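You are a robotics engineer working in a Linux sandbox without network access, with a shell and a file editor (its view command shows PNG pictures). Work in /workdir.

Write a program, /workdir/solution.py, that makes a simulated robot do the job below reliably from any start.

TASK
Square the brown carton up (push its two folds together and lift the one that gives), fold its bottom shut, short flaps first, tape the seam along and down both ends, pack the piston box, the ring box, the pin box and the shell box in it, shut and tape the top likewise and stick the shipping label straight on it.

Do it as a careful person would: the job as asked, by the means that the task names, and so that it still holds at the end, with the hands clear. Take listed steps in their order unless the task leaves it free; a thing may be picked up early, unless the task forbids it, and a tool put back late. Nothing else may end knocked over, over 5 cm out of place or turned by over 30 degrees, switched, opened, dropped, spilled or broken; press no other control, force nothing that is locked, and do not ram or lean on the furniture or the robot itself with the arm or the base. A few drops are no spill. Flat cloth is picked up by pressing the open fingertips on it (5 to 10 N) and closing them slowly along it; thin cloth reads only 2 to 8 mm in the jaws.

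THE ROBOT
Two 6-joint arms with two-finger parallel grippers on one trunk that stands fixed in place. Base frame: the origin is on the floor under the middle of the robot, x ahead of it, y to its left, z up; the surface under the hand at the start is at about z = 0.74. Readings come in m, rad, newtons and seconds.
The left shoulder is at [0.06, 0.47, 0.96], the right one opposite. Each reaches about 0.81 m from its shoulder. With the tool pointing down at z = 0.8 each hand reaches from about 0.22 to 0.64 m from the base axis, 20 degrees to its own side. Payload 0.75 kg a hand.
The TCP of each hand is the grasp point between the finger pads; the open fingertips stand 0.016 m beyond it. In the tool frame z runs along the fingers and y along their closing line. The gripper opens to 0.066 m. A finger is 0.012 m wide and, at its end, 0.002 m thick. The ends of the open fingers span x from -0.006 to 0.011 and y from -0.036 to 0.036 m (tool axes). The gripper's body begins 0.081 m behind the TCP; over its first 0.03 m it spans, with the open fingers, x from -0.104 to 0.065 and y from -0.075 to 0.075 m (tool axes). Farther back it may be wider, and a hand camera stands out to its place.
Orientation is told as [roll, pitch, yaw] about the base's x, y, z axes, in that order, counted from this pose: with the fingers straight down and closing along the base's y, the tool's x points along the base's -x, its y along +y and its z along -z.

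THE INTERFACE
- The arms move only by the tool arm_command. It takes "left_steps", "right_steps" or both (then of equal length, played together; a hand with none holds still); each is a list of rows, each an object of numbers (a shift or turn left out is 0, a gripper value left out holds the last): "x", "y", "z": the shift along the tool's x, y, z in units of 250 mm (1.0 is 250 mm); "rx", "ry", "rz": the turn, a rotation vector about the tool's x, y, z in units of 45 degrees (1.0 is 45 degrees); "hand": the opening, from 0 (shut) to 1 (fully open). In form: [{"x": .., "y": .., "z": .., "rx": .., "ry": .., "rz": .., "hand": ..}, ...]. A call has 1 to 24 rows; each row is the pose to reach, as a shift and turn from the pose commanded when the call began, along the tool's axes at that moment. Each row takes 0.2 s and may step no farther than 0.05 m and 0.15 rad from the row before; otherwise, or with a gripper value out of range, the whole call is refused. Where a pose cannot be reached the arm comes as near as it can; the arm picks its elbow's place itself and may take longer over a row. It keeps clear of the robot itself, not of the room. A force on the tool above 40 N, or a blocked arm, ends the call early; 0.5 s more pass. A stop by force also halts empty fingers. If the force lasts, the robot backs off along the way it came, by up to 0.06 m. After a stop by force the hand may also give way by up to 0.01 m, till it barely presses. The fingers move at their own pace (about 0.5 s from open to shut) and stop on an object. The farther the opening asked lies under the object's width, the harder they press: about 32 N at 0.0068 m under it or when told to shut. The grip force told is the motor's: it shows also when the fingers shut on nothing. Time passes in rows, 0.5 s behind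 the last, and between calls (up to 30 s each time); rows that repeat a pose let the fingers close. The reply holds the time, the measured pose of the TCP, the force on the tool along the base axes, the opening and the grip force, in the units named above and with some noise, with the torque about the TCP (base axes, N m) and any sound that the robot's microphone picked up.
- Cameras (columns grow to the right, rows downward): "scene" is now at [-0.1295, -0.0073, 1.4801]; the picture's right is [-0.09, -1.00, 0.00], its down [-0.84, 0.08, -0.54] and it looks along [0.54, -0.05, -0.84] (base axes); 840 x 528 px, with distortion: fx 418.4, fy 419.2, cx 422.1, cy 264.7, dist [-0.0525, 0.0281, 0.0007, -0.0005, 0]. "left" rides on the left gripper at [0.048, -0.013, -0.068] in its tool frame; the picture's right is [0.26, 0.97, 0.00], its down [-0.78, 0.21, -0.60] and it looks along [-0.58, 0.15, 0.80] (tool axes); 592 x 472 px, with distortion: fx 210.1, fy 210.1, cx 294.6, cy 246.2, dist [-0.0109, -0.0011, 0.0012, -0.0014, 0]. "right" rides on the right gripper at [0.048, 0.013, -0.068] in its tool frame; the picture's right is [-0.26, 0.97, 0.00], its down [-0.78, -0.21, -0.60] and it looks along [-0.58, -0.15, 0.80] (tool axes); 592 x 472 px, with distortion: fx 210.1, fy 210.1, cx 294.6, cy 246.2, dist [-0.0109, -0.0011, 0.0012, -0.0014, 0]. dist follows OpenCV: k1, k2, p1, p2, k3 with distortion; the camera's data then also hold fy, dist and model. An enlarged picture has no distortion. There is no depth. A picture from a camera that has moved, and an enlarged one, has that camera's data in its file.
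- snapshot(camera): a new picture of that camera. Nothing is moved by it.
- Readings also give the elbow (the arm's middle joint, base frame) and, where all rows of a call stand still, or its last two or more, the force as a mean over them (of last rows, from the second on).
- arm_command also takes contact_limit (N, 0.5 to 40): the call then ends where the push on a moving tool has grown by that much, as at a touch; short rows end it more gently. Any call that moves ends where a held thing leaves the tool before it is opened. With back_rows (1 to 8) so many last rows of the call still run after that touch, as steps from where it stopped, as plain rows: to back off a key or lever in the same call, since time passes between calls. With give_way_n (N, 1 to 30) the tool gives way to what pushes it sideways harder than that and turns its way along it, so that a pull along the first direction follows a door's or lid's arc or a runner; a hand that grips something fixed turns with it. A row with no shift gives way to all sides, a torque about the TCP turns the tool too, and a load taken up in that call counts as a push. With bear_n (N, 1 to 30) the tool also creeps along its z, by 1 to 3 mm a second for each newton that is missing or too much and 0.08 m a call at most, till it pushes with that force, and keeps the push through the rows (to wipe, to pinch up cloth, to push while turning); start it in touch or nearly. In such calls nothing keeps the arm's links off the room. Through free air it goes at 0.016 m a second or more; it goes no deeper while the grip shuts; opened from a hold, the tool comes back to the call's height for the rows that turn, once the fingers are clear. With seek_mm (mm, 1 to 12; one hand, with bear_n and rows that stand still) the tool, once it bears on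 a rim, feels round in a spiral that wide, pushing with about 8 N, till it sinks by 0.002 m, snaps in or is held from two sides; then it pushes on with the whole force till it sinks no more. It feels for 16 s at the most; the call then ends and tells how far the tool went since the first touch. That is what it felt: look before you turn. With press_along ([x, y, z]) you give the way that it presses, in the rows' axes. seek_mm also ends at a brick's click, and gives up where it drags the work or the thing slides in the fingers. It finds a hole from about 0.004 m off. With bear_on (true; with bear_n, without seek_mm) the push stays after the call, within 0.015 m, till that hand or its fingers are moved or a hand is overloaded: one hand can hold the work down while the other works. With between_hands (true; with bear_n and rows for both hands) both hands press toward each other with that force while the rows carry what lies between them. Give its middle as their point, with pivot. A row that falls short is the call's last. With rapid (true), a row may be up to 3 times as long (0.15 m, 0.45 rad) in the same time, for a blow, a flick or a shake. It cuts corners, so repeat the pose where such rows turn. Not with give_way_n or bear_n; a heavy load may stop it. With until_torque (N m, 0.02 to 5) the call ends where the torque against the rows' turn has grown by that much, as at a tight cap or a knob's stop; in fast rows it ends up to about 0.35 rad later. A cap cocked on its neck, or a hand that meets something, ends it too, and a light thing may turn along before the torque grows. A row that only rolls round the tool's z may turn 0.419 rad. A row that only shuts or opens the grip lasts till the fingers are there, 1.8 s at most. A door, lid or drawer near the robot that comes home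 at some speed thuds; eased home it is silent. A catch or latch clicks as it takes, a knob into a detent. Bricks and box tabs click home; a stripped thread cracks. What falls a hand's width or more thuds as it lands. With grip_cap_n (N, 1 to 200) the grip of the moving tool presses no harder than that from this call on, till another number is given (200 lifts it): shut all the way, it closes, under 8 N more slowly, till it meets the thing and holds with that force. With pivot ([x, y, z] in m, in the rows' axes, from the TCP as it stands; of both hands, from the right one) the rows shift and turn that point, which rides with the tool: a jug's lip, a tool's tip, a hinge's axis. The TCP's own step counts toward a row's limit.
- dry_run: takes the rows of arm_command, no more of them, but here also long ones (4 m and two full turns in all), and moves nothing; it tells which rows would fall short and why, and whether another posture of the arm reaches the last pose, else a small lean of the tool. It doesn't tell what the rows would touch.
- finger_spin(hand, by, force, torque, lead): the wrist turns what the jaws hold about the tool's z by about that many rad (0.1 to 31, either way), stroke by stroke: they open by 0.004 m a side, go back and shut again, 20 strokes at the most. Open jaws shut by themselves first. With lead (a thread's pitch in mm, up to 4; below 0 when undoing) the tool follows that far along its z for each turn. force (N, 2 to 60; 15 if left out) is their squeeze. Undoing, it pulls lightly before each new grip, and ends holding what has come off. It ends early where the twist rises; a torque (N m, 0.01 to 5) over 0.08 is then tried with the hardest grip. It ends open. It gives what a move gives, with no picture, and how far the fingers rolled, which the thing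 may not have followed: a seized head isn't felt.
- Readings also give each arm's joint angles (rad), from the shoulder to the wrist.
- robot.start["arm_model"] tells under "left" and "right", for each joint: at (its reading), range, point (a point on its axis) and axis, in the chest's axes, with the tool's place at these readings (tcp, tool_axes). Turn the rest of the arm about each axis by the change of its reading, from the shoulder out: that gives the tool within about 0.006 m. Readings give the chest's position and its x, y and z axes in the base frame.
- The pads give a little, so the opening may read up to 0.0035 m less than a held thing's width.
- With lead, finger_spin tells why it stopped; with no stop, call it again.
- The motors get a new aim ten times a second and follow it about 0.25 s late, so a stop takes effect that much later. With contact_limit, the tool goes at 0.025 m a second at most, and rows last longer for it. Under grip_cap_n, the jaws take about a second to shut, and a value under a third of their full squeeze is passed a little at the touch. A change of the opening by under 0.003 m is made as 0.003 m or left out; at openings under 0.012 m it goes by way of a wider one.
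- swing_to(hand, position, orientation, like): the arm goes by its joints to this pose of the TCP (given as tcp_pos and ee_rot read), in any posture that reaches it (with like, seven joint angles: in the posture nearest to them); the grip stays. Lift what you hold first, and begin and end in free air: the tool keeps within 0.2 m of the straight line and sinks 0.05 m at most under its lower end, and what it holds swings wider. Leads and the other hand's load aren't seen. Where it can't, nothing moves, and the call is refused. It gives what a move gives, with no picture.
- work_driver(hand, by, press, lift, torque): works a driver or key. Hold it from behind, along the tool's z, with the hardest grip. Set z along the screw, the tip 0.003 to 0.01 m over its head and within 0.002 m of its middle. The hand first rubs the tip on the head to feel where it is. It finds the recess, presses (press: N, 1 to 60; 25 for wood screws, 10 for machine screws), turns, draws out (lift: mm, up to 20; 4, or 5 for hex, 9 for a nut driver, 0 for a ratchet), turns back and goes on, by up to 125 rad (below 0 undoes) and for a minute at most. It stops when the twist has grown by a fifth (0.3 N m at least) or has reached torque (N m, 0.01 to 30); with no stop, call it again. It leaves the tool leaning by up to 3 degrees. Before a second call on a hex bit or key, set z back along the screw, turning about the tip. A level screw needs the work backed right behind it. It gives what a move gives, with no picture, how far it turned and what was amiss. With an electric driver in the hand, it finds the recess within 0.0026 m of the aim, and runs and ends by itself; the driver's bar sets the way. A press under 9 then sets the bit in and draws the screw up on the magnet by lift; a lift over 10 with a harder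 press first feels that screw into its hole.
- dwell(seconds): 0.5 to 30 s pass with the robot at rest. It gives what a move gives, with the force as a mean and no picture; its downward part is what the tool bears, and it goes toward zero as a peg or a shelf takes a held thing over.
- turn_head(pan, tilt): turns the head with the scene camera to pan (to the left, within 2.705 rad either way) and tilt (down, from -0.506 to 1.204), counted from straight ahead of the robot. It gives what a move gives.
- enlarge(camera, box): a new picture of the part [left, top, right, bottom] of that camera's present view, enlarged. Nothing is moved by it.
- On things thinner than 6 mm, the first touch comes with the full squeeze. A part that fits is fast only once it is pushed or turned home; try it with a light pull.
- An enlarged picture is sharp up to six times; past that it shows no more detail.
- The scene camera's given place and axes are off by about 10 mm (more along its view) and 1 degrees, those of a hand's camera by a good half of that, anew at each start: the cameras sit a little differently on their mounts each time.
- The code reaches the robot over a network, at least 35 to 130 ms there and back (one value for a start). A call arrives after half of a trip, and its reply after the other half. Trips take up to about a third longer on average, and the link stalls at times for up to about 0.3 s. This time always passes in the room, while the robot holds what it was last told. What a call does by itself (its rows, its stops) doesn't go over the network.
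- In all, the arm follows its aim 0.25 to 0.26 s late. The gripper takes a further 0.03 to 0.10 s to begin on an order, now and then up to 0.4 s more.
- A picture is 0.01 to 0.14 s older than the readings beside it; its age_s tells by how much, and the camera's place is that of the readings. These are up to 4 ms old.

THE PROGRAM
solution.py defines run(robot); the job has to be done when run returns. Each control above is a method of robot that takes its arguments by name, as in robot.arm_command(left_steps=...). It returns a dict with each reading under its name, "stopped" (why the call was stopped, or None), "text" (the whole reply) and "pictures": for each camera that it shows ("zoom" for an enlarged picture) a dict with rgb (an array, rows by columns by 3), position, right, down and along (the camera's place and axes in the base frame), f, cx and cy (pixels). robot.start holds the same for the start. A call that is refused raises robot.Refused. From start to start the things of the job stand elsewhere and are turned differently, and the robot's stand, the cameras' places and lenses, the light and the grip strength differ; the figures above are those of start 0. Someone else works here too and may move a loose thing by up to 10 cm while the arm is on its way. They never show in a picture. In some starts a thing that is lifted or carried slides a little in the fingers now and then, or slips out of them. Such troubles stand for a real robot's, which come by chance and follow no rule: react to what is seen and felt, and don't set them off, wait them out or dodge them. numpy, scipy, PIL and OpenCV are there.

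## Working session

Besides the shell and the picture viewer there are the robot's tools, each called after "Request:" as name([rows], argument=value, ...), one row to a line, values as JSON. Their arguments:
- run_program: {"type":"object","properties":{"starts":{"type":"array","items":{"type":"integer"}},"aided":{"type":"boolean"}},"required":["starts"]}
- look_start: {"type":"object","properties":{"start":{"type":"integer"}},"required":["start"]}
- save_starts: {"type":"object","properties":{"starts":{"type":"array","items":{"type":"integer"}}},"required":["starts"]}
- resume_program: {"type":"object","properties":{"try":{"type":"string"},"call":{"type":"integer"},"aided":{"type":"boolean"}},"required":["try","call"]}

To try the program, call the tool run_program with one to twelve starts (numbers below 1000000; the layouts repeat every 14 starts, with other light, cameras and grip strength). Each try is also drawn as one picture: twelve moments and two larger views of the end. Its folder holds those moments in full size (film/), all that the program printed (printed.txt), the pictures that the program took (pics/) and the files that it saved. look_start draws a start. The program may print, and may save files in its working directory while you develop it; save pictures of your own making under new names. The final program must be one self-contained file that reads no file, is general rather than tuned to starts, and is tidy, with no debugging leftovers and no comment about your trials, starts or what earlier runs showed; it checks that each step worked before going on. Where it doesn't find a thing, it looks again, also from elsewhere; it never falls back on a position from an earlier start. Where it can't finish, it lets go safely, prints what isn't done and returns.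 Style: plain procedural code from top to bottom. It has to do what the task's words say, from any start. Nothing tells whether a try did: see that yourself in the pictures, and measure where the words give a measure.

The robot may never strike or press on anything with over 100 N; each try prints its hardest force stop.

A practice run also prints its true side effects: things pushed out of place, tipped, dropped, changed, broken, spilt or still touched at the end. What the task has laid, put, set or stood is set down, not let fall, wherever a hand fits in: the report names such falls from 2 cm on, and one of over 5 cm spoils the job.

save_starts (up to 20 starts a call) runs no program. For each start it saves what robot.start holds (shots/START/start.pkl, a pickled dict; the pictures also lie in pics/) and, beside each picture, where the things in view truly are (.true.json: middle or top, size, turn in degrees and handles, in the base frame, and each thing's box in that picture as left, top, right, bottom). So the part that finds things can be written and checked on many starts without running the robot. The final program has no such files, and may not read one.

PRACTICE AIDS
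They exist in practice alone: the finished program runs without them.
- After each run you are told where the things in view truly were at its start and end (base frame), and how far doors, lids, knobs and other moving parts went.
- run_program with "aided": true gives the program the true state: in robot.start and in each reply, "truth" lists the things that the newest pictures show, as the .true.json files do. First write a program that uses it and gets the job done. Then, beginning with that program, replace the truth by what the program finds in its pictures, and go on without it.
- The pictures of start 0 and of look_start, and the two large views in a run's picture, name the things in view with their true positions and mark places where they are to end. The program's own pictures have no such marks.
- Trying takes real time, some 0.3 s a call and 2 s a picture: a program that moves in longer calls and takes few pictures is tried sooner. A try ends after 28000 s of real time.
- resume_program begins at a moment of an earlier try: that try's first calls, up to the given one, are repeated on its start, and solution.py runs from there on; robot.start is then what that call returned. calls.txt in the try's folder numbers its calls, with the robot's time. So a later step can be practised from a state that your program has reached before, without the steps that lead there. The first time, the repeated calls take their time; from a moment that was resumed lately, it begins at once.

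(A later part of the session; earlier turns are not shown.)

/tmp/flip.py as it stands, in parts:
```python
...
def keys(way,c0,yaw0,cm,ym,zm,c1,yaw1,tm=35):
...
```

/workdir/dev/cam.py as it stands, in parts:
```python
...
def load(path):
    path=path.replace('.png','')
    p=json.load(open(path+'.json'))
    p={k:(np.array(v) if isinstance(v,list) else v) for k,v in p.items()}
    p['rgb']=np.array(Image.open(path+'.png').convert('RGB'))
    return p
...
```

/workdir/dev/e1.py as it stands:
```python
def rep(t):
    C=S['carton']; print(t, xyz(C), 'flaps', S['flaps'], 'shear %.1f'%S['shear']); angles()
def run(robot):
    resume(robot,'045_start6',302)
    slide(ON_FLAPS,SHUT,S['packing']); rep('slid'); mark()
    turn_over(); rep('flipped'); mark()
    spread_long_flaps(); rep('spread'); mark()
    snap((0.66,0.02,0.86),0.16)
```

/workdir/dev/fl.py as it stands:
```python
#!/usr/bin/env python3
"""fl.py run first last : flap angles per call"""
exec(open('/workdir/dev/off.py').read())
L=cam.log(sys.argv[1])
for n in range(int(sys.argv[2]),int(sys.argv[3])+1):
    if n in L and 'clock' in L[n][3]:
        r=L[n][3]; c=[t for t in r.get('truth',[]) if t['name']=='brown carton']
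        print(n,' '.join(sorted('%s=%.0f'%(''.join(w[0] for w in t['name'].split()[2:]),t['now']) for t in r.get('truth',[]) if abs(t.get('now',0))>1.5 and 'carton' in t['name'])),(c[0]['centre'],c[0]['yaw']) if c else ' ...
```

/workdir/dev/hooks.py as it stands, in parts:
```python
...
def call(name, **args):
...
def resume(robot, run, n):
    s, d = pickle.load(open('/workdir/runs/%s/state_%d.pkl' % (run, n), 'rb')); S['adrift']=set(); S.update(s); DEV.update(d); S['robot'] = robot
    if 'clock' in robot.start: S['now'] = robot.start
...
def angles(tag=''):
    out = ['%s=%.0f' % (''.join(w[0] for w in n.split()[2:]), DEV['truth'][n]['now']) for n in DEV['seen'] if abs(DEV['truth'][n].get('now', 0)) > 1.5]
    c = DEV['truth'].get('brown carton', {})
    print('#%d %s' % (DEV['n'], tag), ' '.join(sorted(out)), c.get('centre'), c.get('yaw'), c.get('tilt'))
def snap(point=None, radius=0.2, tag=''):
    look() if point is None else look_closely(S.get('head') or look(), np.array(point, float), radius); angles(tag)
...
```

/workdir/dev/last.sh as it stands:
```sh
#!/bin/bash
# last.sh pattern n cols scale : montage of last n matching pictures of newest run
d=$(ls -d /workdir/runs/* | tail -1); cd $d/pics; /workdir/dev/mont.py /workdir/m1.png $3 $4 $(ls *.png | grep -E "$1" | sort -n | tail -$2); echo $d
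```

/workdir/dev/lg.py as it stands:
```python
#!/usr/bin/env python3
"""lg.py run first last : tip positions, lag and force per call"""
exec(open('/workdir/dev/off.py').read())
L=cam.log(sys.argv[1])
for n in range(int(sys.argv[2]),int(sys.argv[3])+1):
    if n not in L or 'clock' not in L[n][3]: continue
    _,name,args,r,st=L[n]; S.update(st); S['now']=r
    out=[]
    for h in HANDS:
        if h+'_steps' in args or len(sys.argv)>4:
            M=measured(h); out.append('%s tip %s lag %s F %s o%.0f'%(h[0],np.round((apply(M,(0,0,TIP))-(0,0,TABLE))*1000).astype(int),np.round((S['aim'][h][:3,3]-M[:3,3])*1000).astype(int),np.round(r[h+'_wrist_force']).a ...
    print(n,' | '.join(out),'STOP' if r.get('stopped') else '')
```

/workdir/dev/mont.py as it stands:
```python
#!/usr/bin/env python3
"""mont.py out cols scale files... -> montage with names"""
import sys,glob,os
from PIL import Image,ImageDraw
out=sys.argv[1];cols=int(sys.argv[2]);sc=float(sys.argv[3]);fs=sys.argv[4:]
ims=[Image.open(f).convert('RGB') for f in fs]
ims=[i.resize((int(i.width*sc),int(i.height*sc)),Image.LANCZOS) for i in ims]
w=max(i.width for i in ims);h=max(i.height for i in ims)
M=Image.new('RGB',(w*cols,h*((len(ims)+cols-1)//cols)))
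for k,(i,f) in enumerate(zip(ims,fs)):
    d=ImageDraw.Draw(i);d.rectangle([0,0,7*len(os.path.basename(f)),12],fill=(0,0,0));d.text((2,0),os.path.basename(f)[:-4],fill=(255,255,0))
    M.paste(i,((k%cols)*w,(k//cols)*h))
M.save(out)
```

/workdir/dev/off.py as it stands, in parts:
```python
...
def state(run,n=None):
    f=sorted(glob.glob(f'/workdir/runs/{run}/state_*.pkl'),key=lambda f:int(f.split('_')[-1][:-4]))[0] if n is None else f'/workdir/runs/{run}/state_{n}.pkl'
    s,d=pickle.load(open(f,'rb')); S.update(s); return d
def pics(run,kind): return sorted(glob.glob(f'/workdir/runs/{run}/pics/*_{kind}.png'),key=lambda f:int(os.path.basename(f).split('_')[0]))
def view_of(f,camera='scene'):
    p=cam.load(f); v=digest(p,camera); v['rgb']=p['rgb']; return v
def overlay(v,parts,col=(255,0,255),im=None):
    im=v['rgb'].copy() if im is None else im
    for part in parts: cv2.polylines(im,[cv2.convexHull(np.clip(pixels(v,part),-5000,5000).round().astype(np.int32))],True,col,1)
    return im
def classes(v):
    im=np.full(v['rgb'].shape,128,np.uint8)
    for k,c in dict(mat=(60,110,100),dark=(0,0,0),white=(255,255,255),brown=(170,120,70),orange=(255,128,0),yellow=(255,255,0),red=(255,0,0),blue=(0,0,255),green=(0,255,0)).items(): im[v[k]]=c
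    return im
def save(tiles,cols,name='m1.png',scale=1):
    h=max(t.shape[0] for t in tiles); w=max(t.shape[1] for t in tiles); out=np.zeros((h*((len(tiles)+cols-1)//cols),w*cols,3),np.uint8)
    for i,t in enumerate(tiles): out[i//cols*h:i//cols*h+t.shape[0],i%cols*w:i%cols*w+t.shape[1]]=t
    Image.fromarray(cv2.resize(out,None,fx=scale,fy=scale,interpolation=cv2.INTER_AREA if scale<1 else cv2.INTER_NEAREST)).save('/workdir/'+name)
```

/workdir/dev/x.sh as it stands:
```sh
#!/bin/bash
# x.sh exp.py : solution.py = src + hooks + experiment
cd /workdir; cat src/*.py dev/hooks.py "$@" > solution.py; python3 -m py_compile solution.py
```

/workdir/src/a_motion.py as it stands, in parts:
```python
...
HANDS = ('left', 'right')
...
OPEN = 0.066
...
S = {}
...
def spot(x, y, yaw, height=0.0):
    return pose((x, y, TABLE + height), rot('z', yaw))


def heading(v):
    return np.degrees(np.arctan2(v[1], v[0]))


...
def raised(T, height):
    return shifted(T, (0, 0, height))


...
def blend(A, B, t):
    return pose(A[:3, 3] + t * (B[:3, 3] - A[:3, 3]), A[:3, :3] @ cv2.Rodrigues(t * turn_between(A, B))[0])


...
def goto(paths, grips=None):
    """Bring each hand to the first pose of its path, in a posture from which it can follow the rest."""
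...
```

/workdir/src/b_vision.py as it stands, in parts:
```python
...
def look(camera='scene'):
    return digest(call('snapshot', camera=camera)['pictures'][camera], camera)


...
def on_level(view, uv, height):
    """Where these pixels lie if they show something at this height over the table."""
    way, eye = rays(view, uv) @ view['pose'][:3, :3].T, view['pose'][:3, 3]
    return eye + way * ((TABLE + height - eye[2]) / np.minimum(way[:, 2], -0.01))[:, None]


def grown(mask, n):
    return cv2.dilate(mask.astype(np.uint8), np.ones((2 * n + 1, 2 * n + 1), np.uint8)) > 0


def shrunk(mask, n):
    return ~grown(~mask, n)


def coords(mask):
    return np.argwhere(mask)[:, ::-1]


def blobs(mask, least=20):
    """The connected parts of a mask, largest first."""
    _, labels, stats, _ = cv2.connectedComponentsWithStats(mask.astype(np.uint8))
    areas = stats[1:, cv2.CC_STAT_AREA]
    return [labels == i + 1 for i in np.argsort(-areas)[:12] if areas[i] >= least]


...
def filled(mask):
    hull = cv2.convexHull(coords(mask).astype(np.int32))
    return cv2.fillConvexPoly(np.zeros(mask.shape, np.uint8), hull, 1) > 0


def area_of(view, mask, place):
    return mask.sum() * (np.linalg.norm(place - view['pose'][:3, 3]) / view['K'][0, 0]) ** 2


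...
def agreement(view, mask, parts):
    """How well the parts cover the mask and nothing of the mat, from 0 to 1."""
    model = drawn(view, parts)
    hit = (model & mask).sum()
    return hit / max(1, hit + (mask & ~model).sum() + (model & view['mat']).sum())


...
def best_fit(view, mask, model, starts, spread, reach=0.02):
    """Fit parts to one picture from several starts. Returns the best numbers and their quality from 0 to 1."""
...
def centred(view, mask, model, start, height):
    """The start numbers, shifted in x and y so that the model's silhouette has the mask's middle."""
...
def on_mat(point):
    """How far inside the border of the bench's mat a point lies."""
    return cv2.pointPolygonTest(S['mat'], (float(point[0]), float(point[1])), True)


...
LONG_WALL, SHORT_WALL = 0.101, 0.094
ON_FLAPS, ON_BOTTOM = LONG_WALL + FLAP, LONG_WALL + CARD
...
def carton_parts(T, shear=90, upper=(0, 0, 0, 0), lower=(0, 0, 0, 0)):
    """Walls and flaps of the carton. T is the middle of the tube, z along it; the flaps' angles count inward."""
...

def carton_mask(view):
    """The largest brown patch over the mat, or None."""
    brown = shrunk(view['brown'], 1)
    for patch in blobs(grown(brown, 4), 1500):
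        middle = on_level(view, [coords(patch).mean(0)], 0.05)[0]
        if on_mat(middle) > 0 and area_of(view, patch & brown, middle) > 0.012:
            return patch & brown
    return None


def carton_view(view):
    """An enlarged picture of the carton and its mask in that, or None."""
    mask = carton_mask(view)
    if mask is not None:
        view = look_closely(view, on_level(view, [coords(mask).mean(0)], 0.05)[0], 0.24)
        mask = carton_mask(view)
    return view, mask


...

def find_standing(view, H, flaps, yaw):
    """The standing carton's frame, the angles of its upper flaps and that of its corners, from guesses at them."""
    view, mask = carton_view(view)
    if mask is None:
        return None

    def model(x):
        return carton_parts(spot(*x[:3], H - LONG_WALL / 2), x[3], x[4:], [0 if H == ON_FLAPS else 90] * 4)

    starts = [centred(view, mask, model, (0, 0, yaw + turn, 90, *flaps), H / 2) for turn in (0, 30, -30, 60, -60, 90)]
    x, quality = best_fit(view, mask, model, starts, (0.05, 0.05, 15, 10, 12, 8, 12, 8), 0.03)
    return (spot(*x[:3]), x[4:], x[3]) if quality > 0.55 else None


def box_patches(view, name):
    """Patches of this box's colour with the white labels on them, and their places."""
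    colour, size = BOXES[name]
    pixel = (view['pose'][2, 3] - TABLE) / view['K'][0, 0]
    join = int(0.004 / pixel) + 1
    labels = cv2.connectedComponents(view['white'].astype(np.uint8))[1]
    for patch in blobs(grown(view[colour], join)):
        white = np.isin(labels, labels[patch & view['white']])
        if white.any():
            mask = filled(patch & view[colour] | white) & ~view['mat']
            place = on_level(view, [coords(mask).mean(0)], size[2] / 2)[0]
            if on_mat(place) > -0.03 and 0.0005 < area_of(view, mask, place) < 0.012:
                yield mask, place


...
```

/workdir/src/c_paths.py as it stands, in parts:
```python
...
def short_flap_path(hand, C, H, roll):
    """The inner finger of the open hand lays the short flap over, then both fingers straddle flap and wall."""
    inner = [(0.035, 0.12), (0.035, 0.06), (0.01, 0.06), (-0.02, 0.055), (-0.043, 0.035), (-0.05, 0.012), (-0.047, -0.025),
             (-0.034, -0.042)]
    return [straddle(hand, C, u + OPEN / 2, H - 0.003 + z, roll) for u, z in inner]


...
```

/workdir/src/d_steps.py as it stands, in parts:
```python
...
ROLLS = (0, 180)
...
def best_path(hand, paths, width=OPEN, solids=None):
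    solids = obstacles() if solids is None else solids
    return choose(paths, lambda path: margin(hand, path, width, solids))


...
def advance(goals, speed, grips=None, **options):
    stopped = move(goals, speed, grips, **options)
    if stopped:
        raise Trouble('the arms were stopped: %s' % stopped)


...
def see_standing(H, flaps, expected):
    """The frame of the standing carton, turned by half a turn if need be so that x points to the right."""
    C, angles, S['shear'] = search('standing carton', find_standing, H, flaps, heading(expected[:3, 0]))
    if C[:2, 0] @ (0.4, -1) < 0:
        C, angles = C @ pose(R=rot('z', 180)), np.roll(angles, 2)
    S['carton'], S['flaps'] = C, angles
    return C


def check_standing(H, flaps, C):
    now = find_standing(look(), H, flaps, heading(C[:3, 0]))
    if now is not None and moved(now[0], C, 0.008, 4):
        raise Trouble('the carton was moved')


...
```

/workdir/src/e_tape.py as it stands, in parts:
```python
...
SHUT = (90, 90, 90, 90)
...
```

Request:
resume_program(try="045_start6", call=302, aided=true)

```text
start 6: the program crashed; ended at 564 s after 26 calls; force stops 0; side effects: none; picture: runs/046_start6/film.png
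truly, at the start (base frame, m): brown carton middle [0.415, 0.035, 0.742], turned -90.0 degrees; piston box middle [0.56, 0.275, 0.766], turned -33.0 degrees; brown carton inside top [0.37, 0.035, 0.818], turned -90.0 degrees; ring box middle [0.335, 0.339, 0.75], turned -177.0 degrees; pin box middle [0.611, 0.187, 0.752], turned -18.0 degrees; shell box middle [0.448, 0.37, 0.754], turned -120.0 degrees; shipping label middle [0.615, -0.31, 0.815], turned -90.0 degrees; brown carton back bottom flap middle [0.326, -0.115, 0.751], turned to 0.0 degrees (shut 90.0, open 0.0); brown carton back wall middle [0.415, -0.115, 0.751], turned to 178.0 degrees (shut 90.0, open 0.0); brown carton front bottom flap middle [0.326, 0.035, 0.742], turned to 0.0 degrees (shut 90.0, open 0.0); brown carton left bottom flap middle [0.33, 0.065, 0.748], turned to 0.0 degrees (shut 90.0, open 0.0); brown carton left wall middle [0.415, 0.065, 0.748], turned to 2.0 degrees (shut 90.0, open 0.0); brown carton back top flap middle [0.504, -0.115, 0.751], turned to 0.0 degrees (shut 90.0, open 0.0); brown carton front top flap middle [0.504, 0.035, 0.742], turned to 0.0 degrees (shut 90.0, open 0.0); brown carton left top flap middle [0.5, 0.065, 0.748], turned to 0.0 degrees (shut 90.0, open 0.0); label feeder middle [0.641, -0.31, 0.777], turned -90.0 degrees
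truly, at the end (base frame, m): brown carton middle [0.304, 0.02, 0.866], turned -89.0 degrees; piston box middle [0.56, 0.275, 0.766], turned -33.0 degrees; brown carton inside top [0.381, 0.022, 0.911], turned -89.0 degrees; ring box middle [0.366, 0.398, 0.75], turned 32.0 degrees; pin box middle [0.611, 0.187, 0.752], turned -18.0 degrees; shell box middle [0.469, 0.404, 0.754], turned 36.0 degrees; shipping label middle [0.615, -0.31, 0.815], turned -90.0 degrees; brown carton right bottom flap middle [0.383, -0.048, 0.907], turned to 99.4 degrees (shut 90.0, open 0.0); brown carton right wall middle [0.383, -0.086, 0.866], turned to 89.3 degrees (shut 90.0, open 0.0); brown carton left bottom flap middle [0.379, 0.09, 0.906], turned to 100.3 degrees (shut 90.0, open 0.0); brown carton left wall middle [0.379, 0.128, 0.866], turned to 89.3 degrees (shut 90.0, open 0.0); brown carton back bottom flap middle [0.42, 0.021, 0.917], turned to 90.8 degrees (shut 90.0, open 0.0); brown carton front bottom flap middle [0.342, 0.021, 0.917], turned to 90.9 degrees (shut 90.0, open 0.0)
truly, parts that move: brown carton back bottom flap turns from 90 (shut) to 0 (open) degrees: 0 at the start, 0 to 90.9 on the way, 90.8 at the end; brown carton back wall turns from 90 (shut) to 0 (open) degrees: 178 at the start, 90.7 to 178 on the way, 90.7 at the end; brown carton front bottom flap turns from 90 (shut) to 0 (open) degrees: 0 at the start, 0 to 91.5 on the way, 90.9 at the end; brown carton left bottom flap turns from 90 (shut) to 0 (open) degrees: 0 at the start, 0 to 112.2 on the way, 100.3 at the end; brown carton left wall turns from 90 (shut) to 0 (open) degrees: 2 at the start, 2 to 89.3 on the way, 89.3 at the end; brown carton back top flap turns from 90 (shut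) to 0 (open) degrees: 0 at the start, -4.8 to 0 on the way, -0.3 at the end; brown carton front top flap turns from 90 (shut) to 0 (open) degrees: 0 at the start, 0 to 1.3 on the way, 1.2 at the end; brown carton left top flap turns from 90 (shut) to 0 (open) degrees: 0 at the start, -0.1 to 0 on the way, -0.1 at the end
Traceback (most recent call last):
  File "solution.py", line 1700, in run
    slide(ON_FLAPS,SHUT,S['packing']); rep('slid'); mark()
    ~~~~~^^^^^^^^^^^^^^^^^^^^^^^^^^^^
  File "solution.py", line 1418, in slide
    paths = holding_paths(sliding(C, goal, H))
  File "solution.py", line 1084, in holding_paths
    return {hand: best_path(hand, [carry_path(hand, keys, roll) for roll in ROLLS]) for hand in HANDS}
                  ~~~~~~~~~^^^^^^^^^^^^^^^^^^^^^^^^^^^^^^^^^^^^^^^^^^^^^^^^^^^^^^^^
  File "solution.py", line 1080, in best_path
    return choose(paths, lambda path: margin(hand, path, width, solids))
  File "solution.py", line 251, in choose
    raise Trouble('no free way for the arms')
<run_path>.Trouble: no free way for the arms
```

```bash
cd /workdir; cat runs/046_start6/calls.txt | tail -28 | cut -c1-80 | awk '{printf "%s | ", $0}'; cat > dev/t3.py <<'E'
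exec(open('/workdir/dev/off.py').read())
DEV=state('045_start6',302)
def look_closely(v,*a): return v
t=[]
for f in pics('046_start6','zoom'):
    v=view_of(f); m=carton_mask(v); r=find_standing(v,ON_FLAPS,SHUT,-90); print(f[-12:],r[0][:3,3],heading(r[0][:3,0]),r[1],r[2])
    t.append(overlay(v,carton_parts(raised(r[0],ON_FLAPS-LONG_WALL/2),r[2],r[1])))
save(t[2:],3,scale=0.6)
E
python3 dev/t3.py
```

```text
301 525.8 s snapshot | 302 525.9 s enlarge | 303 526.0 s snapshot | 304 526.1 s enlarge | 305 531.9 s arm_command | 306 535.7 s arm_command | 307 535.8 s snapshot | 308 535.9 s enlarge | 309 537.9 s arm_command | 310 539.6 s arm_command | 311 543.3 s arm_command | 312 546.0 s arm_command | 313 547.4 s arm_command | 314 549.7 s arm_command | 315 549.7 s snapshot | 316 549.9 s enlarge | 317 551.8 s turn_head | 318 551.9 s snapshot | 319 552.0 s enlarge | 320 554.1 s turn_head | 321 555.4 s turn_head | 322 555.4 s snapshot | 323 555.6 s enlarge | 324 557.5 s turn_head | 325 561.1 s arm_command | 326 561.2 s snapshot | 327 561.3 s enlarge | 328 564.3 s arm_command | 356_zoom.png [ 0.334 -0.14   0.74 ] -54.41361938232691 [89.944 67.659 90.338 89.975] 86.09381683787106
358_zoom.png [ 0.336 -0.142  0.74 ] -53.41902624374153 [89.967 89.986 89.968 89.985] 88.1954163886528Traceback (most recent call last):
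  File "/workdir/dev/t3.py", line 6, in <module>
    v=view_of(f); m=carton_mask(v); r=find_standing(v,ON_FLAPS,SHUT,-90); print(f[-12:],r[0][:3,3],heading(r[0][:3,0]),r[1],r[2])
                                                                                        ~^^^
TypeError: 'NoneType' object is not subscriptable
```

```bash
cd /workdir; cat > dev/t3.py <<'E'
exec(open('/workdir/dev/off.py').read())
DEV=state('045_start6',302)
v=view_of(pics('046_start6','zoom')[2]); m=carton_mask(v); H=ON_FLAPS
def model(x): return carton_parts(spot(*x[:3], H - LONG_WALL / 2), x[3], x[4:])
for turn in (0,30):
    x,q=best_fit(v,m,model,[centred(v,m,model,(0,0,-90+turn,90,*SHUT),H/2)],(0.05, 0.05, 15, 10, 12, 8, 12, 8), 0.03); print(x,q,agreement(v,m,model(x)))
save([overlay(v,model(x)),classes(v),np.dstack([m]*3).astype(np.uint8)*255],3,scale=0.6)
E
python3 dev/t3.py
```

```text
[  0.269  -0.145 -64.9    65.606  95.841  89.966  84.942  89.965] 0.3531990462915794 0.7451638415663809
[  0.298  -0.168 -50.436  87.379  89.966  89.985  92.097  89.984] 0.37848321430765813 0.7117130008176615
```

View /workdir/m1.png

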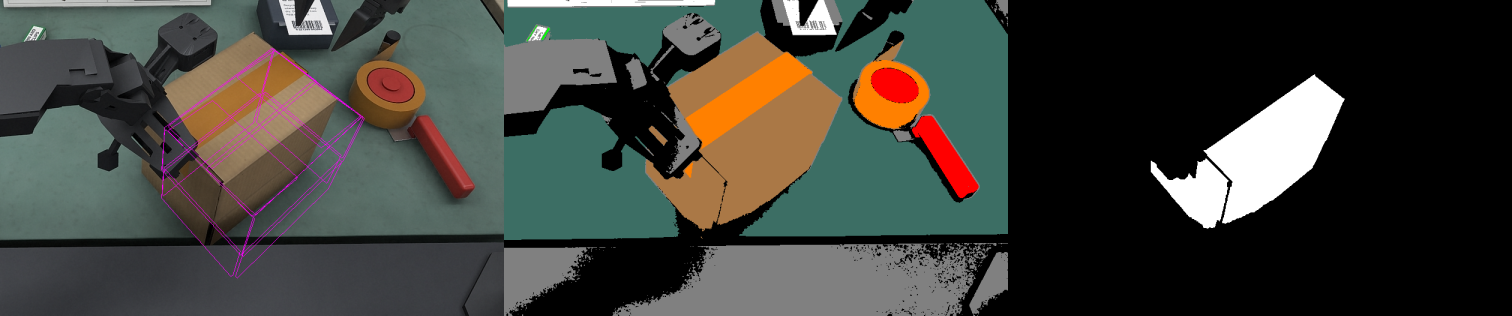

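```bash
cd /workdir; python3 - <<'E'
p='src/b_vision.py'; s=open(p).read()
a=s.index('def carton_mask'); b=s.index('def carton_view')
s=s[:a]+'''def carton_mask(view):
    """The largest patch of card over the mat, with the tape on it, or None."""
    brown, either = shrunk(view['brown'], 1), shrunk(view['brown'] | view['orange'], 1)
    for patch in blobs(grown(either, 4), 1500):
        cards = blobs(patch & brown, patch.sum() // 40)
        if cards:
            mask = filled(np.any(cards, axis=0)) & either
            middle = on_level(view, [coords(mask).mean(0)], 0.05)[0]
            if on_mat(middle) > 0 and area_of(view, mask, middle) > 0.012:
                return mask
    return None


'''+s[b:]
a=s.index('def find_standing'); b=s.index('def box_patches')
s=s[:a]+'''def find_standing(view, H, flaps, C):
    """The standing carton's frame, the angles of its upper flaps and that of its corners, from guesses at them."""
    view, mask = carton_view(view)
    if mask is None:
        return None

    def model(x):
        return carton_parts(spot(*x[:3], H - LONG_WALL / 2), x[3], x[4:], [0 if H == ON_FLAPS else 90] * 4)

    guess = np.r_[C[:2, 3], heading(C[:3, 0]), 90, flaps]
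    starts = [guess] + [centred(view, mask, model, guess + turn * np.eye(8)[2], H / 2) for turn in (0, 30, -30, 60, -60, 90)]
    x, quality = best_fit(view, mask, model, starts, (0.05, 0.05, 15, 10, 12, 8, 12, 8), 0.03)
    DEV['quality'] = quality
    return (spot(*x[:3]), x[4:], x[3]) if quality > 0.55 else None


'''+s[b:]
open(p,'w').write(s)
p='src/d_steps.py'; s=open(p).read()
s=s.replace("find_standing, H, flaps, heading(expected[:3, 0]))","find_standing, H, flaps, expected)").replace("find_standing(look(), H, flaps, heading(C[:3, 0]))","find_standing(look(), H, flaps, C)")
open(p,'w').write(s)
E
cat > dev/t3.py <<'E'
exec(open('/workdir/dev/off.py').read())
DEV=state('045_start6',302)
def look_closely(v,*a): return v
for f in pics('046_start6','zoom')[:5]:
    v=view_of(f); t0=time.time(); r=find_standing(v,ON_FLAPS,SHUT,S['carton']); print(f[-12:],DEV['quality'],r and (r[0][:3,3],heading(r[0][:3,0]),r[1],r[2]),time.time()-t0)
E
python3 dev/t3.py; sed -i "s/'shear %.1f'%S\['shear'\])/'shear %.1f q %.2f'%(S['shear'],DEV['quality']))/" dev/e1.py; dev/x.sh dev/e1.py
```

```text
356_zoom.png 0.9824807343185328 (array([ 0.336, -0.142,  0.74 ]), np.float64(-53.28711429695847), array([89.961, 89.984, 90.299, 89.983]), np.float64(88.27340324510035)) 0.2613036632537842
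358_zoom.png 0.9382804765511306 (array([ 0.336, -0.142,  0.74 ]), np.float64(-53.227898884353394), array([89.952, 89.98 , 85.771, 89.979]), np.float64(88.41129688172985)) 0.22039008140563965
362_zoom.png 0.9225803844032895 (array([ 0.336, -0.142,  0.74 ]), np.float64(-53.109458067944196), array([89.945, 89.977, 85.96 , 89.975]), np.float64(88.39962869059995)) 0.1956634521484375
370_zoom.png 0.9126095584825556 (array([0.38 , 0.019, 0.74 ]), np.float64(-89.2610277953487), array([89.948, 89.978, 89.951, 90.334]), np.float64(91.09713552029754)) 0.3996002674102783
373_zoom.png 0.9968628686845535 (array([0.38 , 0.017, 0.74 ]), np.float64(-89.29907863419446), array([89.926, 89.969, 90.121, 89.968]), np.float64(89.3511703748226)) 0.6350278854370117
```

Request:
resume_program(try="045_start6", call=302, aided=true)

```text
start 6: the program ran to its end; ended at 604 s after 48 calls; force stops 0; side effects: none; picture: runs/047_start6/film.png
truly, at the start (base frame, m): brown carton middle [0.415, 0.035, 0.742], turned -90.0 degrees; piston box middle [0.56, 0.275, 0.766], turned -33.0 degrees; brown carton inside top [0.37, 0.035, 0.818], turned -90.0 degrees; ring box middle [0.335, 0.339, 0.75], turned -177.0 degrees; pin box middle [0.611, 0.187, 0.752], turned -18.0 degrees; shell box middle [0.448, 0.37, 0.754], turned -120.0 degrees; shipping label middle [0.615, -0.31, 0.815], turned -90.0 degrees; brown carton back bottom flap middle [0.326, -0.115, 0.751], turned to 0.0 degrees (shut 90.0, open 0.0); brown carton back wall middle [0.415, -0.115, 0.751], turned to 178.0 degrees (shut 90.0, open 0.0); brown carton front bottom flap middle [0.326, 0.035, 0.742], turned to 0.0 degrees (shut 90.0, open 0.0); brown carton left bottom flap middle [0.33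, 0.065, 0.748], turned to 0.0 degrees (shut 90.0, open 0.0); brown carton left wall middle [0.415, 0.065, 0.748], turned to 2.0 degrees (shut 90.0, open 0.0); brown carton back top flap middle [0.504, -0.115, 0.751], turned to 0.0 degrees (shut 90.0, open 0.0); brown carton front top flap middle [0.504, 0.035, 0.742], turned to 0.0 degrees (shut 90.0, open 0.0); brown carton left top flap middle [0.5, 0.065, 0.748], turned to 0.0 degrees (shut 90.0, open 0.0); label feeder middle [0.641, -0.31, 0.777], turned -90.0 degrees
truly, at the end (base frame, m): brown carton middle [0.462, 0.026, 0.792], turned -89.0 degrees; piston box middle [0.56, 0.275, 0.766], turned -33.0 degrees; brown carton inside top [0.385, 0.024, 0.748], turned -89.0 degrees; ring box middle [0.366, 0.398, 0.75], turned 32.0 degrees; pin box middle [0.611, 0.187, 0.752], turned -18.0 degrees; shell box middle [0.469, 0.404, 0.754], turned 36.0 degrees; shipping label middle [0.615, -0.31, 0.815], turned -90.0 degrees; brown carton right top flap middle [0.388, -0.083, 0.877], turned to 0.3 degrees (shut 90.0, open 0.0); brown carton right wall middle [0.387, -0.083, 0.792], turned to 89.3 degrees (shut 90.0, open 0.0)
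truly, parts that move: brown carton back bottom flap turns from 90 (shut) to 0 (open) degrees: 0 at the start, 0 to 90.9 on the way, 90.6 at the end; brown carton back wall turns from 90 (shut) to 0 (open) degrees: 178 at the start, 90.7 to 178 on the way, 90.7 at the end; brown carton front bottom flap turns from 90 (shut) to 0 (open) degrees: 0 at the start, 0 to 90.9 on the way, 90.7 at the end; brown carton left bottom flap turns from 90 (shut) to 0 (open) degrees: 0 at the start, 0 to 100.9 on the way, 97.8 at the end; brown carton left wall turns from 90 (shut) to 0 (open) degrees: 2 at the start, 2 to 89.3 on the way, 89.3 at the end; brown carton back top flap turns from 90 (shut) to 0 (open) degrees: 0 at the start, -126.4 to 1.3 on the way, -64.5 at the end; brown carton front top flap turns from 90 (shut) to 0 (open) degrees: 0 at the start, -114.5 to 1.3 on the way, -57.8 at the end; brown carton left top flap turns from 90 (shut) to 0 (open) degrees: 0 at the start, -0.1 to 0 on the way, -0.1 at the end
slid (0.379 0.017 -89) flaps [89.941 89.975 89.945 89.975] shear 89.7 q 1.00
#316  bbf=91 fbf=91 lbf=100 lw=89 rbf=99 rw=89 [0.304, 0.02, 0.866] -89.0 90
MARK 316  t=549
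flipped (0.383 0.019 -91) flaps [-0.033  0.442 -0.213  0.547] shear 91.0 q 1.00
#331   [0.462, 0.023, 0.792] -90.0 90
MARK 331  t=579
#339  l [0.304 0.025 0.922] lag [-7  0 -2] [0 1 0] F [ 6 -5  0] o 0.0 
#339  r [0.461 0.011 0.917] lag [ 6 -5 -2] [ 0  0 -1] F [-10  -6   0] o 0.0 
#339  bbf=91 btf=-10 bw=91 fbf=91 ftf=-10 lw=89 rbf=96 rw=89 [0.461, 0.029, 0.792] -88.0 90
#340  l [0.282 0.026 0.915] lag [-8 -1 -5] [ 0  1 -1] F [ 8 -7  2] o 0.0 
#340  r [0.483 0.014 0.912] lag [ 8 -8 -5] [-1  0 -1] F [-12  -6   0] o 0.0 
#340  bbf=91 btf=-29 bw=91 fbf=91 ftf=-26 lw=89 rbf=96 rw=89 [0.461, 0.031, 0.792] -87.0 90
#341  l [0.262 0.024 0.9  ] lag [-7  2 -8] [ 1  1 -1] F [ 4 -1  7] o 0.0 
#341  r [0.502 0.015 0.897] lag [  7  -9 -10] [-1  0 -1] F [-13  -6   4] o 0.0 
#341  bbf=91 btf=-52 bw=91 fbf=91 ftf=-49 lw=89 rbf=96 rw=89 [0.462, 0.031, 0.792] -87.0 90
#342  l [0.253 0.023 0.875] lag [-7  3 -8] [ 1  1 -1] F [ 4 -2  6] o 0.0 
#342  r [0.514 0.014 0.875] lag [  3  -8 -12] [-1  1 -1] F [-8 -4  5] o 0.0 
#342  bbf=91 btf=-78 bw=91 fbf=91 ftf=-74 lw=89 rbf=96 rw=89 [0.462, 0.031, 0.792] -87.0 90
#343  l [0.253 0.022 0.853] lag [-6  3 -7] [1 1 0] F [3 0 7] o 0.0 
#343  r [0.516 0.015 0.858] lag [  0  -9 -16] [-2  1  0] F [3 4 6] o 0.0 
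#343  bbf=91 btf=-103 bw=91 fbf=91 ftf=-95 lw=89 rbf=96 rw=89 [0.461, 0.031, 0.792] -87.0 90
#344  l [0.258 0.022 0.832] lag [-2  3 -5] [1 1 0] F [-2  3  7] o 0.0 
#344  r [0.512 0.012 0.839] lag [ -3  -6 -16] [-1  1  0] F [10  9  2] o 0.0 
#344  bbf=91 btf=-126 bw=91 fbf=91 ftf=-114 lbf=98 lw=89 rbf=96 rw=89 [0.461, 0.029, 0.792] -88.0 90
spread (0.384 0.021 -89) flaps [-65.275   0.477 -56.491   0.39 ] shear 90.9 q 1.00
#348  rw=89 [0.462, 0.026, 0.792] -89.0 90
MARK 348  t=604
#350  rw=89 [0.462, 0.026, 0.792] -89.0 90
```

```bash
cd /workdir; dev/last.sh "zoom" 2 2 1; dev/lg.py 047_start6 317 330; dev/fl.py 047_start6 317 331 | cut -c1-100; python3 - <<'E'
import json
d=json.load(open('/workdir/start0/pics/000_scene.json')); print(d.keys())
import glob
f=glob.glob('/workdir/shots/6/pics/*scene*.true.json')+glob.glob('/workdir/shots/6/*scene*.true.json'); 
for t in json.load(open(f[0])):
    if 'flap' not in t['name'] and 'wall' not in t['name']: print({k:v for k,v in t.items() if k!='box'})
E
```

```text
/workdir/runs/047_start6
319 l tip [376 153 198] lag [2 2 2] F [ 0 -1  1] o60 | r tip [ 384 -121  204] lag [-3  1 -4] F [1 0 1] o60 
322 l tip [378 153 132] lag [ 0  1 -2] F [ 1 -1  1] o60 | r tip [ 384 -118  134] lag [-3 -2 -4] F [1 1 2] o60 
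323 l tip [385 128 130] lag [ -6 -10   0] F [-6 21  8] o60 | r tip [389 -94 132] lag [-8 11 -3] F [ -5 -23   8] o61 
324 l tip [383 129 159] lag [ -1  -7 -79] F [-3 13  2] o60 | r tip [385 -89 162] lag [ -2   7 -82] F [ -4 -15   3] o60 
325 l tip [386 134 154] lag [ -7  -9 -83] F [ 6 11 -2] o60 | r tip [387 -95 152] lag [ -9  10 -81] F [ 4 -9 -3] o60 
326 l tip [384 135  68] lag [ -4 -10   3] F [-1 13  1] o60 | r tip [387 -94  68] lag [-7  9  3] F [ -2 -13   1] o60 
327 l tip [382 160  48] lag [-2  1  0] F [ 3 -2 -3] o60 | r tip [ 381 -121   48] lag [-1 -1  0] F [ 3  3 -4] o60 
328 l tip [382 162 118] lag [-2  0  0] F [ 3 -1 -2] o60 | r tip [ 381 -122  116] lag [-1  1  2] F [ 2  2 -2] o60 
329 l tip [360 186 638] lag [-2  1  1] F [-1 -1 -3] o60 | r tip [ 365 -193  650] lag [2 1 0] F [-1  1 -2] o60 
319 bbf=91 bw=91 fbf=91 lbf=100 lw=89 rbf=99 rw=89 ([0.304, 0.02, 0.866], -89.0)
322 bbf=91 bw=91 fbf=91 lbf=100 lw=89 rbf=99 rw=89 ([0.304, 0.02, 0.866], -89.0)
323 bbf=91 bw=91 fbf=91 lbf=100 lw=89 rbf=99 rw=89 ([0.31, 0.019, 0.866], -89.0)
324 bbf=91 bw=91 fbf=91 lbf=100 lw=89 rbf=98 rw=89 ([0.371, 0.022, 0.823], -89.0)
325 bbf=91 bw=91 fbf=91 lbf=99 lw=89 rbf=97 rw=89 ([0.464, 0.023, 0.877], -90.0)
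326 bbf=91 bw=91 fbf=91 lbf=99 lw=89 rbf=97 rw=89 ([0.464, 0.025, 0.805], -89.0)
327 bbf=91 bw=91 fbf=91 lbf=99 lw=89 rbf=96 rw=89 ([0.462, 0.023, 0.792], -90.0)
328 bbf=91 bw=91 fbf=91 lbf=99 lw=89 rbf=96 rw=89 ([0.462, 0.023, 0.792], -90.0)
329  ([0.462, 0.023, 0.792], -90.0)
dict_keys(['position', 'right', 'down', 'along', 'f', 'cx', 'cy', 'fy', 'dist', 'model', 'age_s'])Traceback (most recent call last):
  File "<stdin>", line 6, in <module>
TypeError: string indices must be integers, not 'str'
```

View /workdir/m1.png

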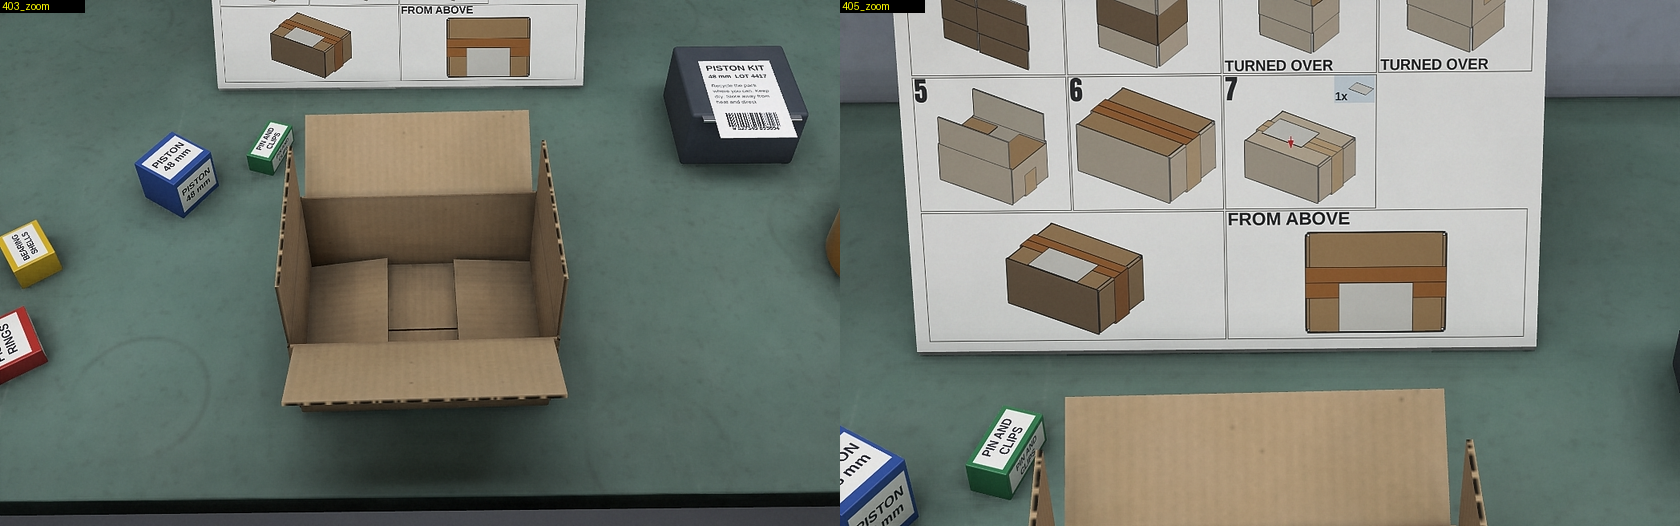

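```bash
cd /workdir; cat > dev/e1.py <<'E'
def run(robot):
    resume(robot,'047_start6',348); H=ON_BOTTOM; C=S['carton']
    paths = {hand: best_path(hand, [short_flap_path(hand, C, H, roll) for roll in ROLLS]) for hand in HANDS}
    goto(paths, dict.fromkeys(HANDS, OPEN))
    advance({hand: paths[hand][1:-2] for hand in HANDS}, 0.06)
    low={'left':blend(paths['left'][-2],paths['left'][-1],0.3),'right':paths['right'][-1]}
    for hold in (2,10,30,90):
        advance({h:[paths[h][-2],low[h]] for h in HANDS},0.06); angles('down')
        for _ in range(max(1,hold//30)): call('dwell',seconds=min(hold,30))
        advance({h:[paths[h][-2],raised(paths[h][-2],0.08)] for h in HANDS},0.06); snap(tag='held %d'%hold)
        call('dwell',seconds=30); snap(tag='30 s later')
    for _ in range(3): call('dwell',seconds=30); snap(tag='30 s later')
E
dev/x.sh dev/e1.py
```

```text
(no output)
```

Request:
resume_program(try="047_start6", call=348, aided=true)

```text
start 6: the program ran to its end; ended at 988 s after 35 calls; force stops 0; side effects: none; picture: runs/048_start6/film.png
truly, at the start (base frame, m): brown carton middle [0.415, 0.035, 0.742], turned -90.0 degrees; piston box middle [0.56, 0.275, 0.766], turned -33.0 degrees; brown carton inside top [0.37, 0.035, 0.818], turned -90.0 degrees; ring box middle [0.335, 0.339, 0.75], turned -177.0 degrees; pin box middle [0.611, 0.187, 0.752], turned -18.0 degrees; shell box middle [0.448, 0.37, 0.754], turned -120.0 degrees; shipping label middle [0.615, -0.31, 0.815], turned -90.0 degrees; brown carton back bottom flap middle [0.326, -0.115, 0.751], turned to 0.0 degrees (shut 90.0, open 0.0); brown carton back wall middle [0.415, -0.115, 0.751], turned to 178.0 degrees (shut 90.0, open 0.0);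 brown carton front bottom flap middle [0.326, 0.035, 0.742], turned to 0.0 degrees (shut 90.0, open 0.0); brown carton left bottom flap middle [0.33, 0.065, 0.748], turned to 0.0 degrees (shut 90.0, open 0.0); brown carton left wall middle [0.415, 0.065, 0.748], turned to 2.0 degrees (shut 90.0, open 0.0); brown carton back top flap middle [0.504, -0.115, 0.751], turned to 0.0 degrees (shut 90.0, open 0.0); brown carton front top flap middle [0.504, 0.035, 0.742], turned to 0.0 degrees (shut 90.0, open 0.0); brown carton left top flap middle [0.5, 0.065, 0.748], turned to 0.0 degrees (shut 90.0, open 0.0); label feeder middle [0.641, -0.31, 0.777], turned -90.0 degrees
truly, at the end (base frame, m): brown carton middle [0.463, 0.027, 0.792], turned -89.0 degrees; piston box middle [0.56, 0.275, 0.766], turned -33.0 degrees; brown carton inside top [0.386, 0.025, 0.748], turned -89.0 degrees; ring box middle [0.366, 0.398, 0.75], turned 32.0 degrees; pin box middle [0.611, 0.187, 0.752], turned -18.0 degrees; shell box middle [0.469, 0.404, 0.754], turned 36.0 degrees; shipping label middle [0.615, -0.31, 0.815], turned -90.0 degrees; brown carton left top flap middle [0.385, 0.095, 0.851], turned to 72.6 degrees (shut 90.0, open 0.0); brown carton right top flap middle [0.387, -0.044, 0.843], turned to 84.0 degrees (shut 90.0, open 0.0); brown carton left wall middle [0.383, 0.131, 0.792], turned to 89.2 degrees (shut 90.0, open 0.0); brown carton right wall middle [0.388, -0.082, 0.792], turned to 89.2 degrees (shut 90.0, open 0.0); brown carton front top flap middle [0.495, 0.028, 0.864], turned to -57.5 degrees (shut 90.0, open 0.0); brown carton back top flap middle [0.275, 0.021, 0.86], turned to -64.2 degrees (shut 90.0, open 0.0); brown carton back wall middle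 [0.309, 0.022, 0.792], turned to 90.8 degrees (shut 90.0, open 0.0); brown carton left bottom flap middle [0.385, 0.093, 0.747], turned to 91.4 degrees (shut 90.0, open 0.0); brown carton right bottom flap middle [0.387, -0.044, 0.747], turned to 92.5 degrees (shut 90.0, open 0.0)
truly, parts that move: brown carton back bottom flap turns from 90 (shut) to 0 (open) degrees: 0 at the start, 0 to 90.9 on the way, 90 at the end; brown carton back wall turns from 90 (shut) to 0 (open) degrees: 178 at the start, 90.7 to 178 on the way, 90.8 at the end; brown carton front bottom flap turns from 90 (shut) to 0 (open) degrees: 0 at the start, 0 to 90.9 on the way, 90.2 at the end; brown carton left bottom flap turns from 90 (shut) to 0 (open) degrees: 0 at the start, 0 to 100.9 on the way, 91.4 at the end; brown carton left wall turns from 90 (shut) to 0 (open) degrees: 2 at the start, 2 to 89.3 on the way, 89.2 at the end; brown carton back top flap turns from 90 (shut) to 0 (open) degrees: 0 at the start, -64.5 to 0 on the way, -64.2 at the end; brown carton front top flap turns from 90 (shut) to 0 (open) degrees: 0 at the start, -114.5 to 1.3 on the way, -57.5 at the end; brown carton left top flap turns from 90 (shut) to 0 (open) degrees: 0 at the start, -0.1 to 120.8 on the way, 72.6 at the end
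#352 down bbf=91 bw=91 fbf=91 lbf=97 ltf=110 lw=89 rbf=95 rtf=128 rw=89 [0.464, 0.026, 0.792] -88.0 90
#355 held 2 btf=-64 bw=91 ftf=-58 lbf=97 ltf=62 lw=89 rbf=95 rtf=73 rw=89 [0.463, 0.026, 0.792] -88.0 90
#357 30 s later btf=-64 bw=91 ftf=-58 lbf=97 ltf=62 lw=89 rbf=95 rtf=73 rw=89 [0.463, 0.026, 0.792] -88.0 90
#358 down bbf=90 bw=91 fbf=91 lbf=97 ltf=111 lw=89 rbf=95 rtf=126 rw=89 [0.463, 0.025, 0.792] -88.0 90
#361 held 10 btf=-64 bw=91 ftf=-58 lbf=96 ltf=68 lw=89 rbf=94 rtf=78 rw=89 [0.463, 0.025, 0.792] -88.0 90
#363 30 s later btf=-64 bw=91 ftf=-58 lbf=96 ltf=68 lw=89 rbf=94 rtf=78 rw=89 [0.463, 0.025, 0.792] -88.0 90
#364 down bbf=90 bw=91 fbf=91 lbf=95 ltf=113 lw=89 rbf=94 rtf=128 rw=89 [0.463, 0.026, 0.792] -88.0 90
#367 held 30 btf=-64 bw=91 ftf=-58 lbf=93 ltf=71 lw=89 rbf=93 rtf=82 rw=89 [0.463, 0.026, 0.792] -88.0 90
#369 30 s later btf=-64 bw=91 ftf=-58 lbf=93 ltf=71 lw=89 rbf=93 rtf=82 rw=89 [0.463, 0.026, 0.792] -88.0 90
#370 down bbf=90 bw=91 fbf=90 lbf=93 ltf=114 lw=89 rbf=93 rtf=129 rw=89 [0.463, 0.026, 0.792] -89.0 90
#375 held 90 btf=-64 bw=91 ftf=-58 lbf=91 ltf=73 lw=89 rbf=92 rtf=84 rw=89 [0.463, 0.027, 0.792] -89.0 90
#377 30 s later btf=-64 bw=91 ftf=-58 lbf=91 ltf=73 lw=89 rbf=92 rtf=84 rw=89 [0.463, 0.027, 0.792] -89.0 90
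#379 30 s later btf=-64 bw=91 ftf=-58 lbf=91 ltf=73 lw=89 rbf=92 rtf=84 rw=89 [0.463, 0.027, 0.792] -89.0 90
#381 30 s later btf=-64 bw=91 ftf=-58 lbf=91 ltf=73 lw=89 rbf=92 rtf=84 rw=89 [0.463, 0.027, 0.792] -89.0 90
#383 30 s later btf=-64 bw=91 ftf=-58 lbf=91 ltf=73 lw=89 rbf=92 rtf=84 rw=89 [0.463, 0.027, 0.792] -89.0 90
```

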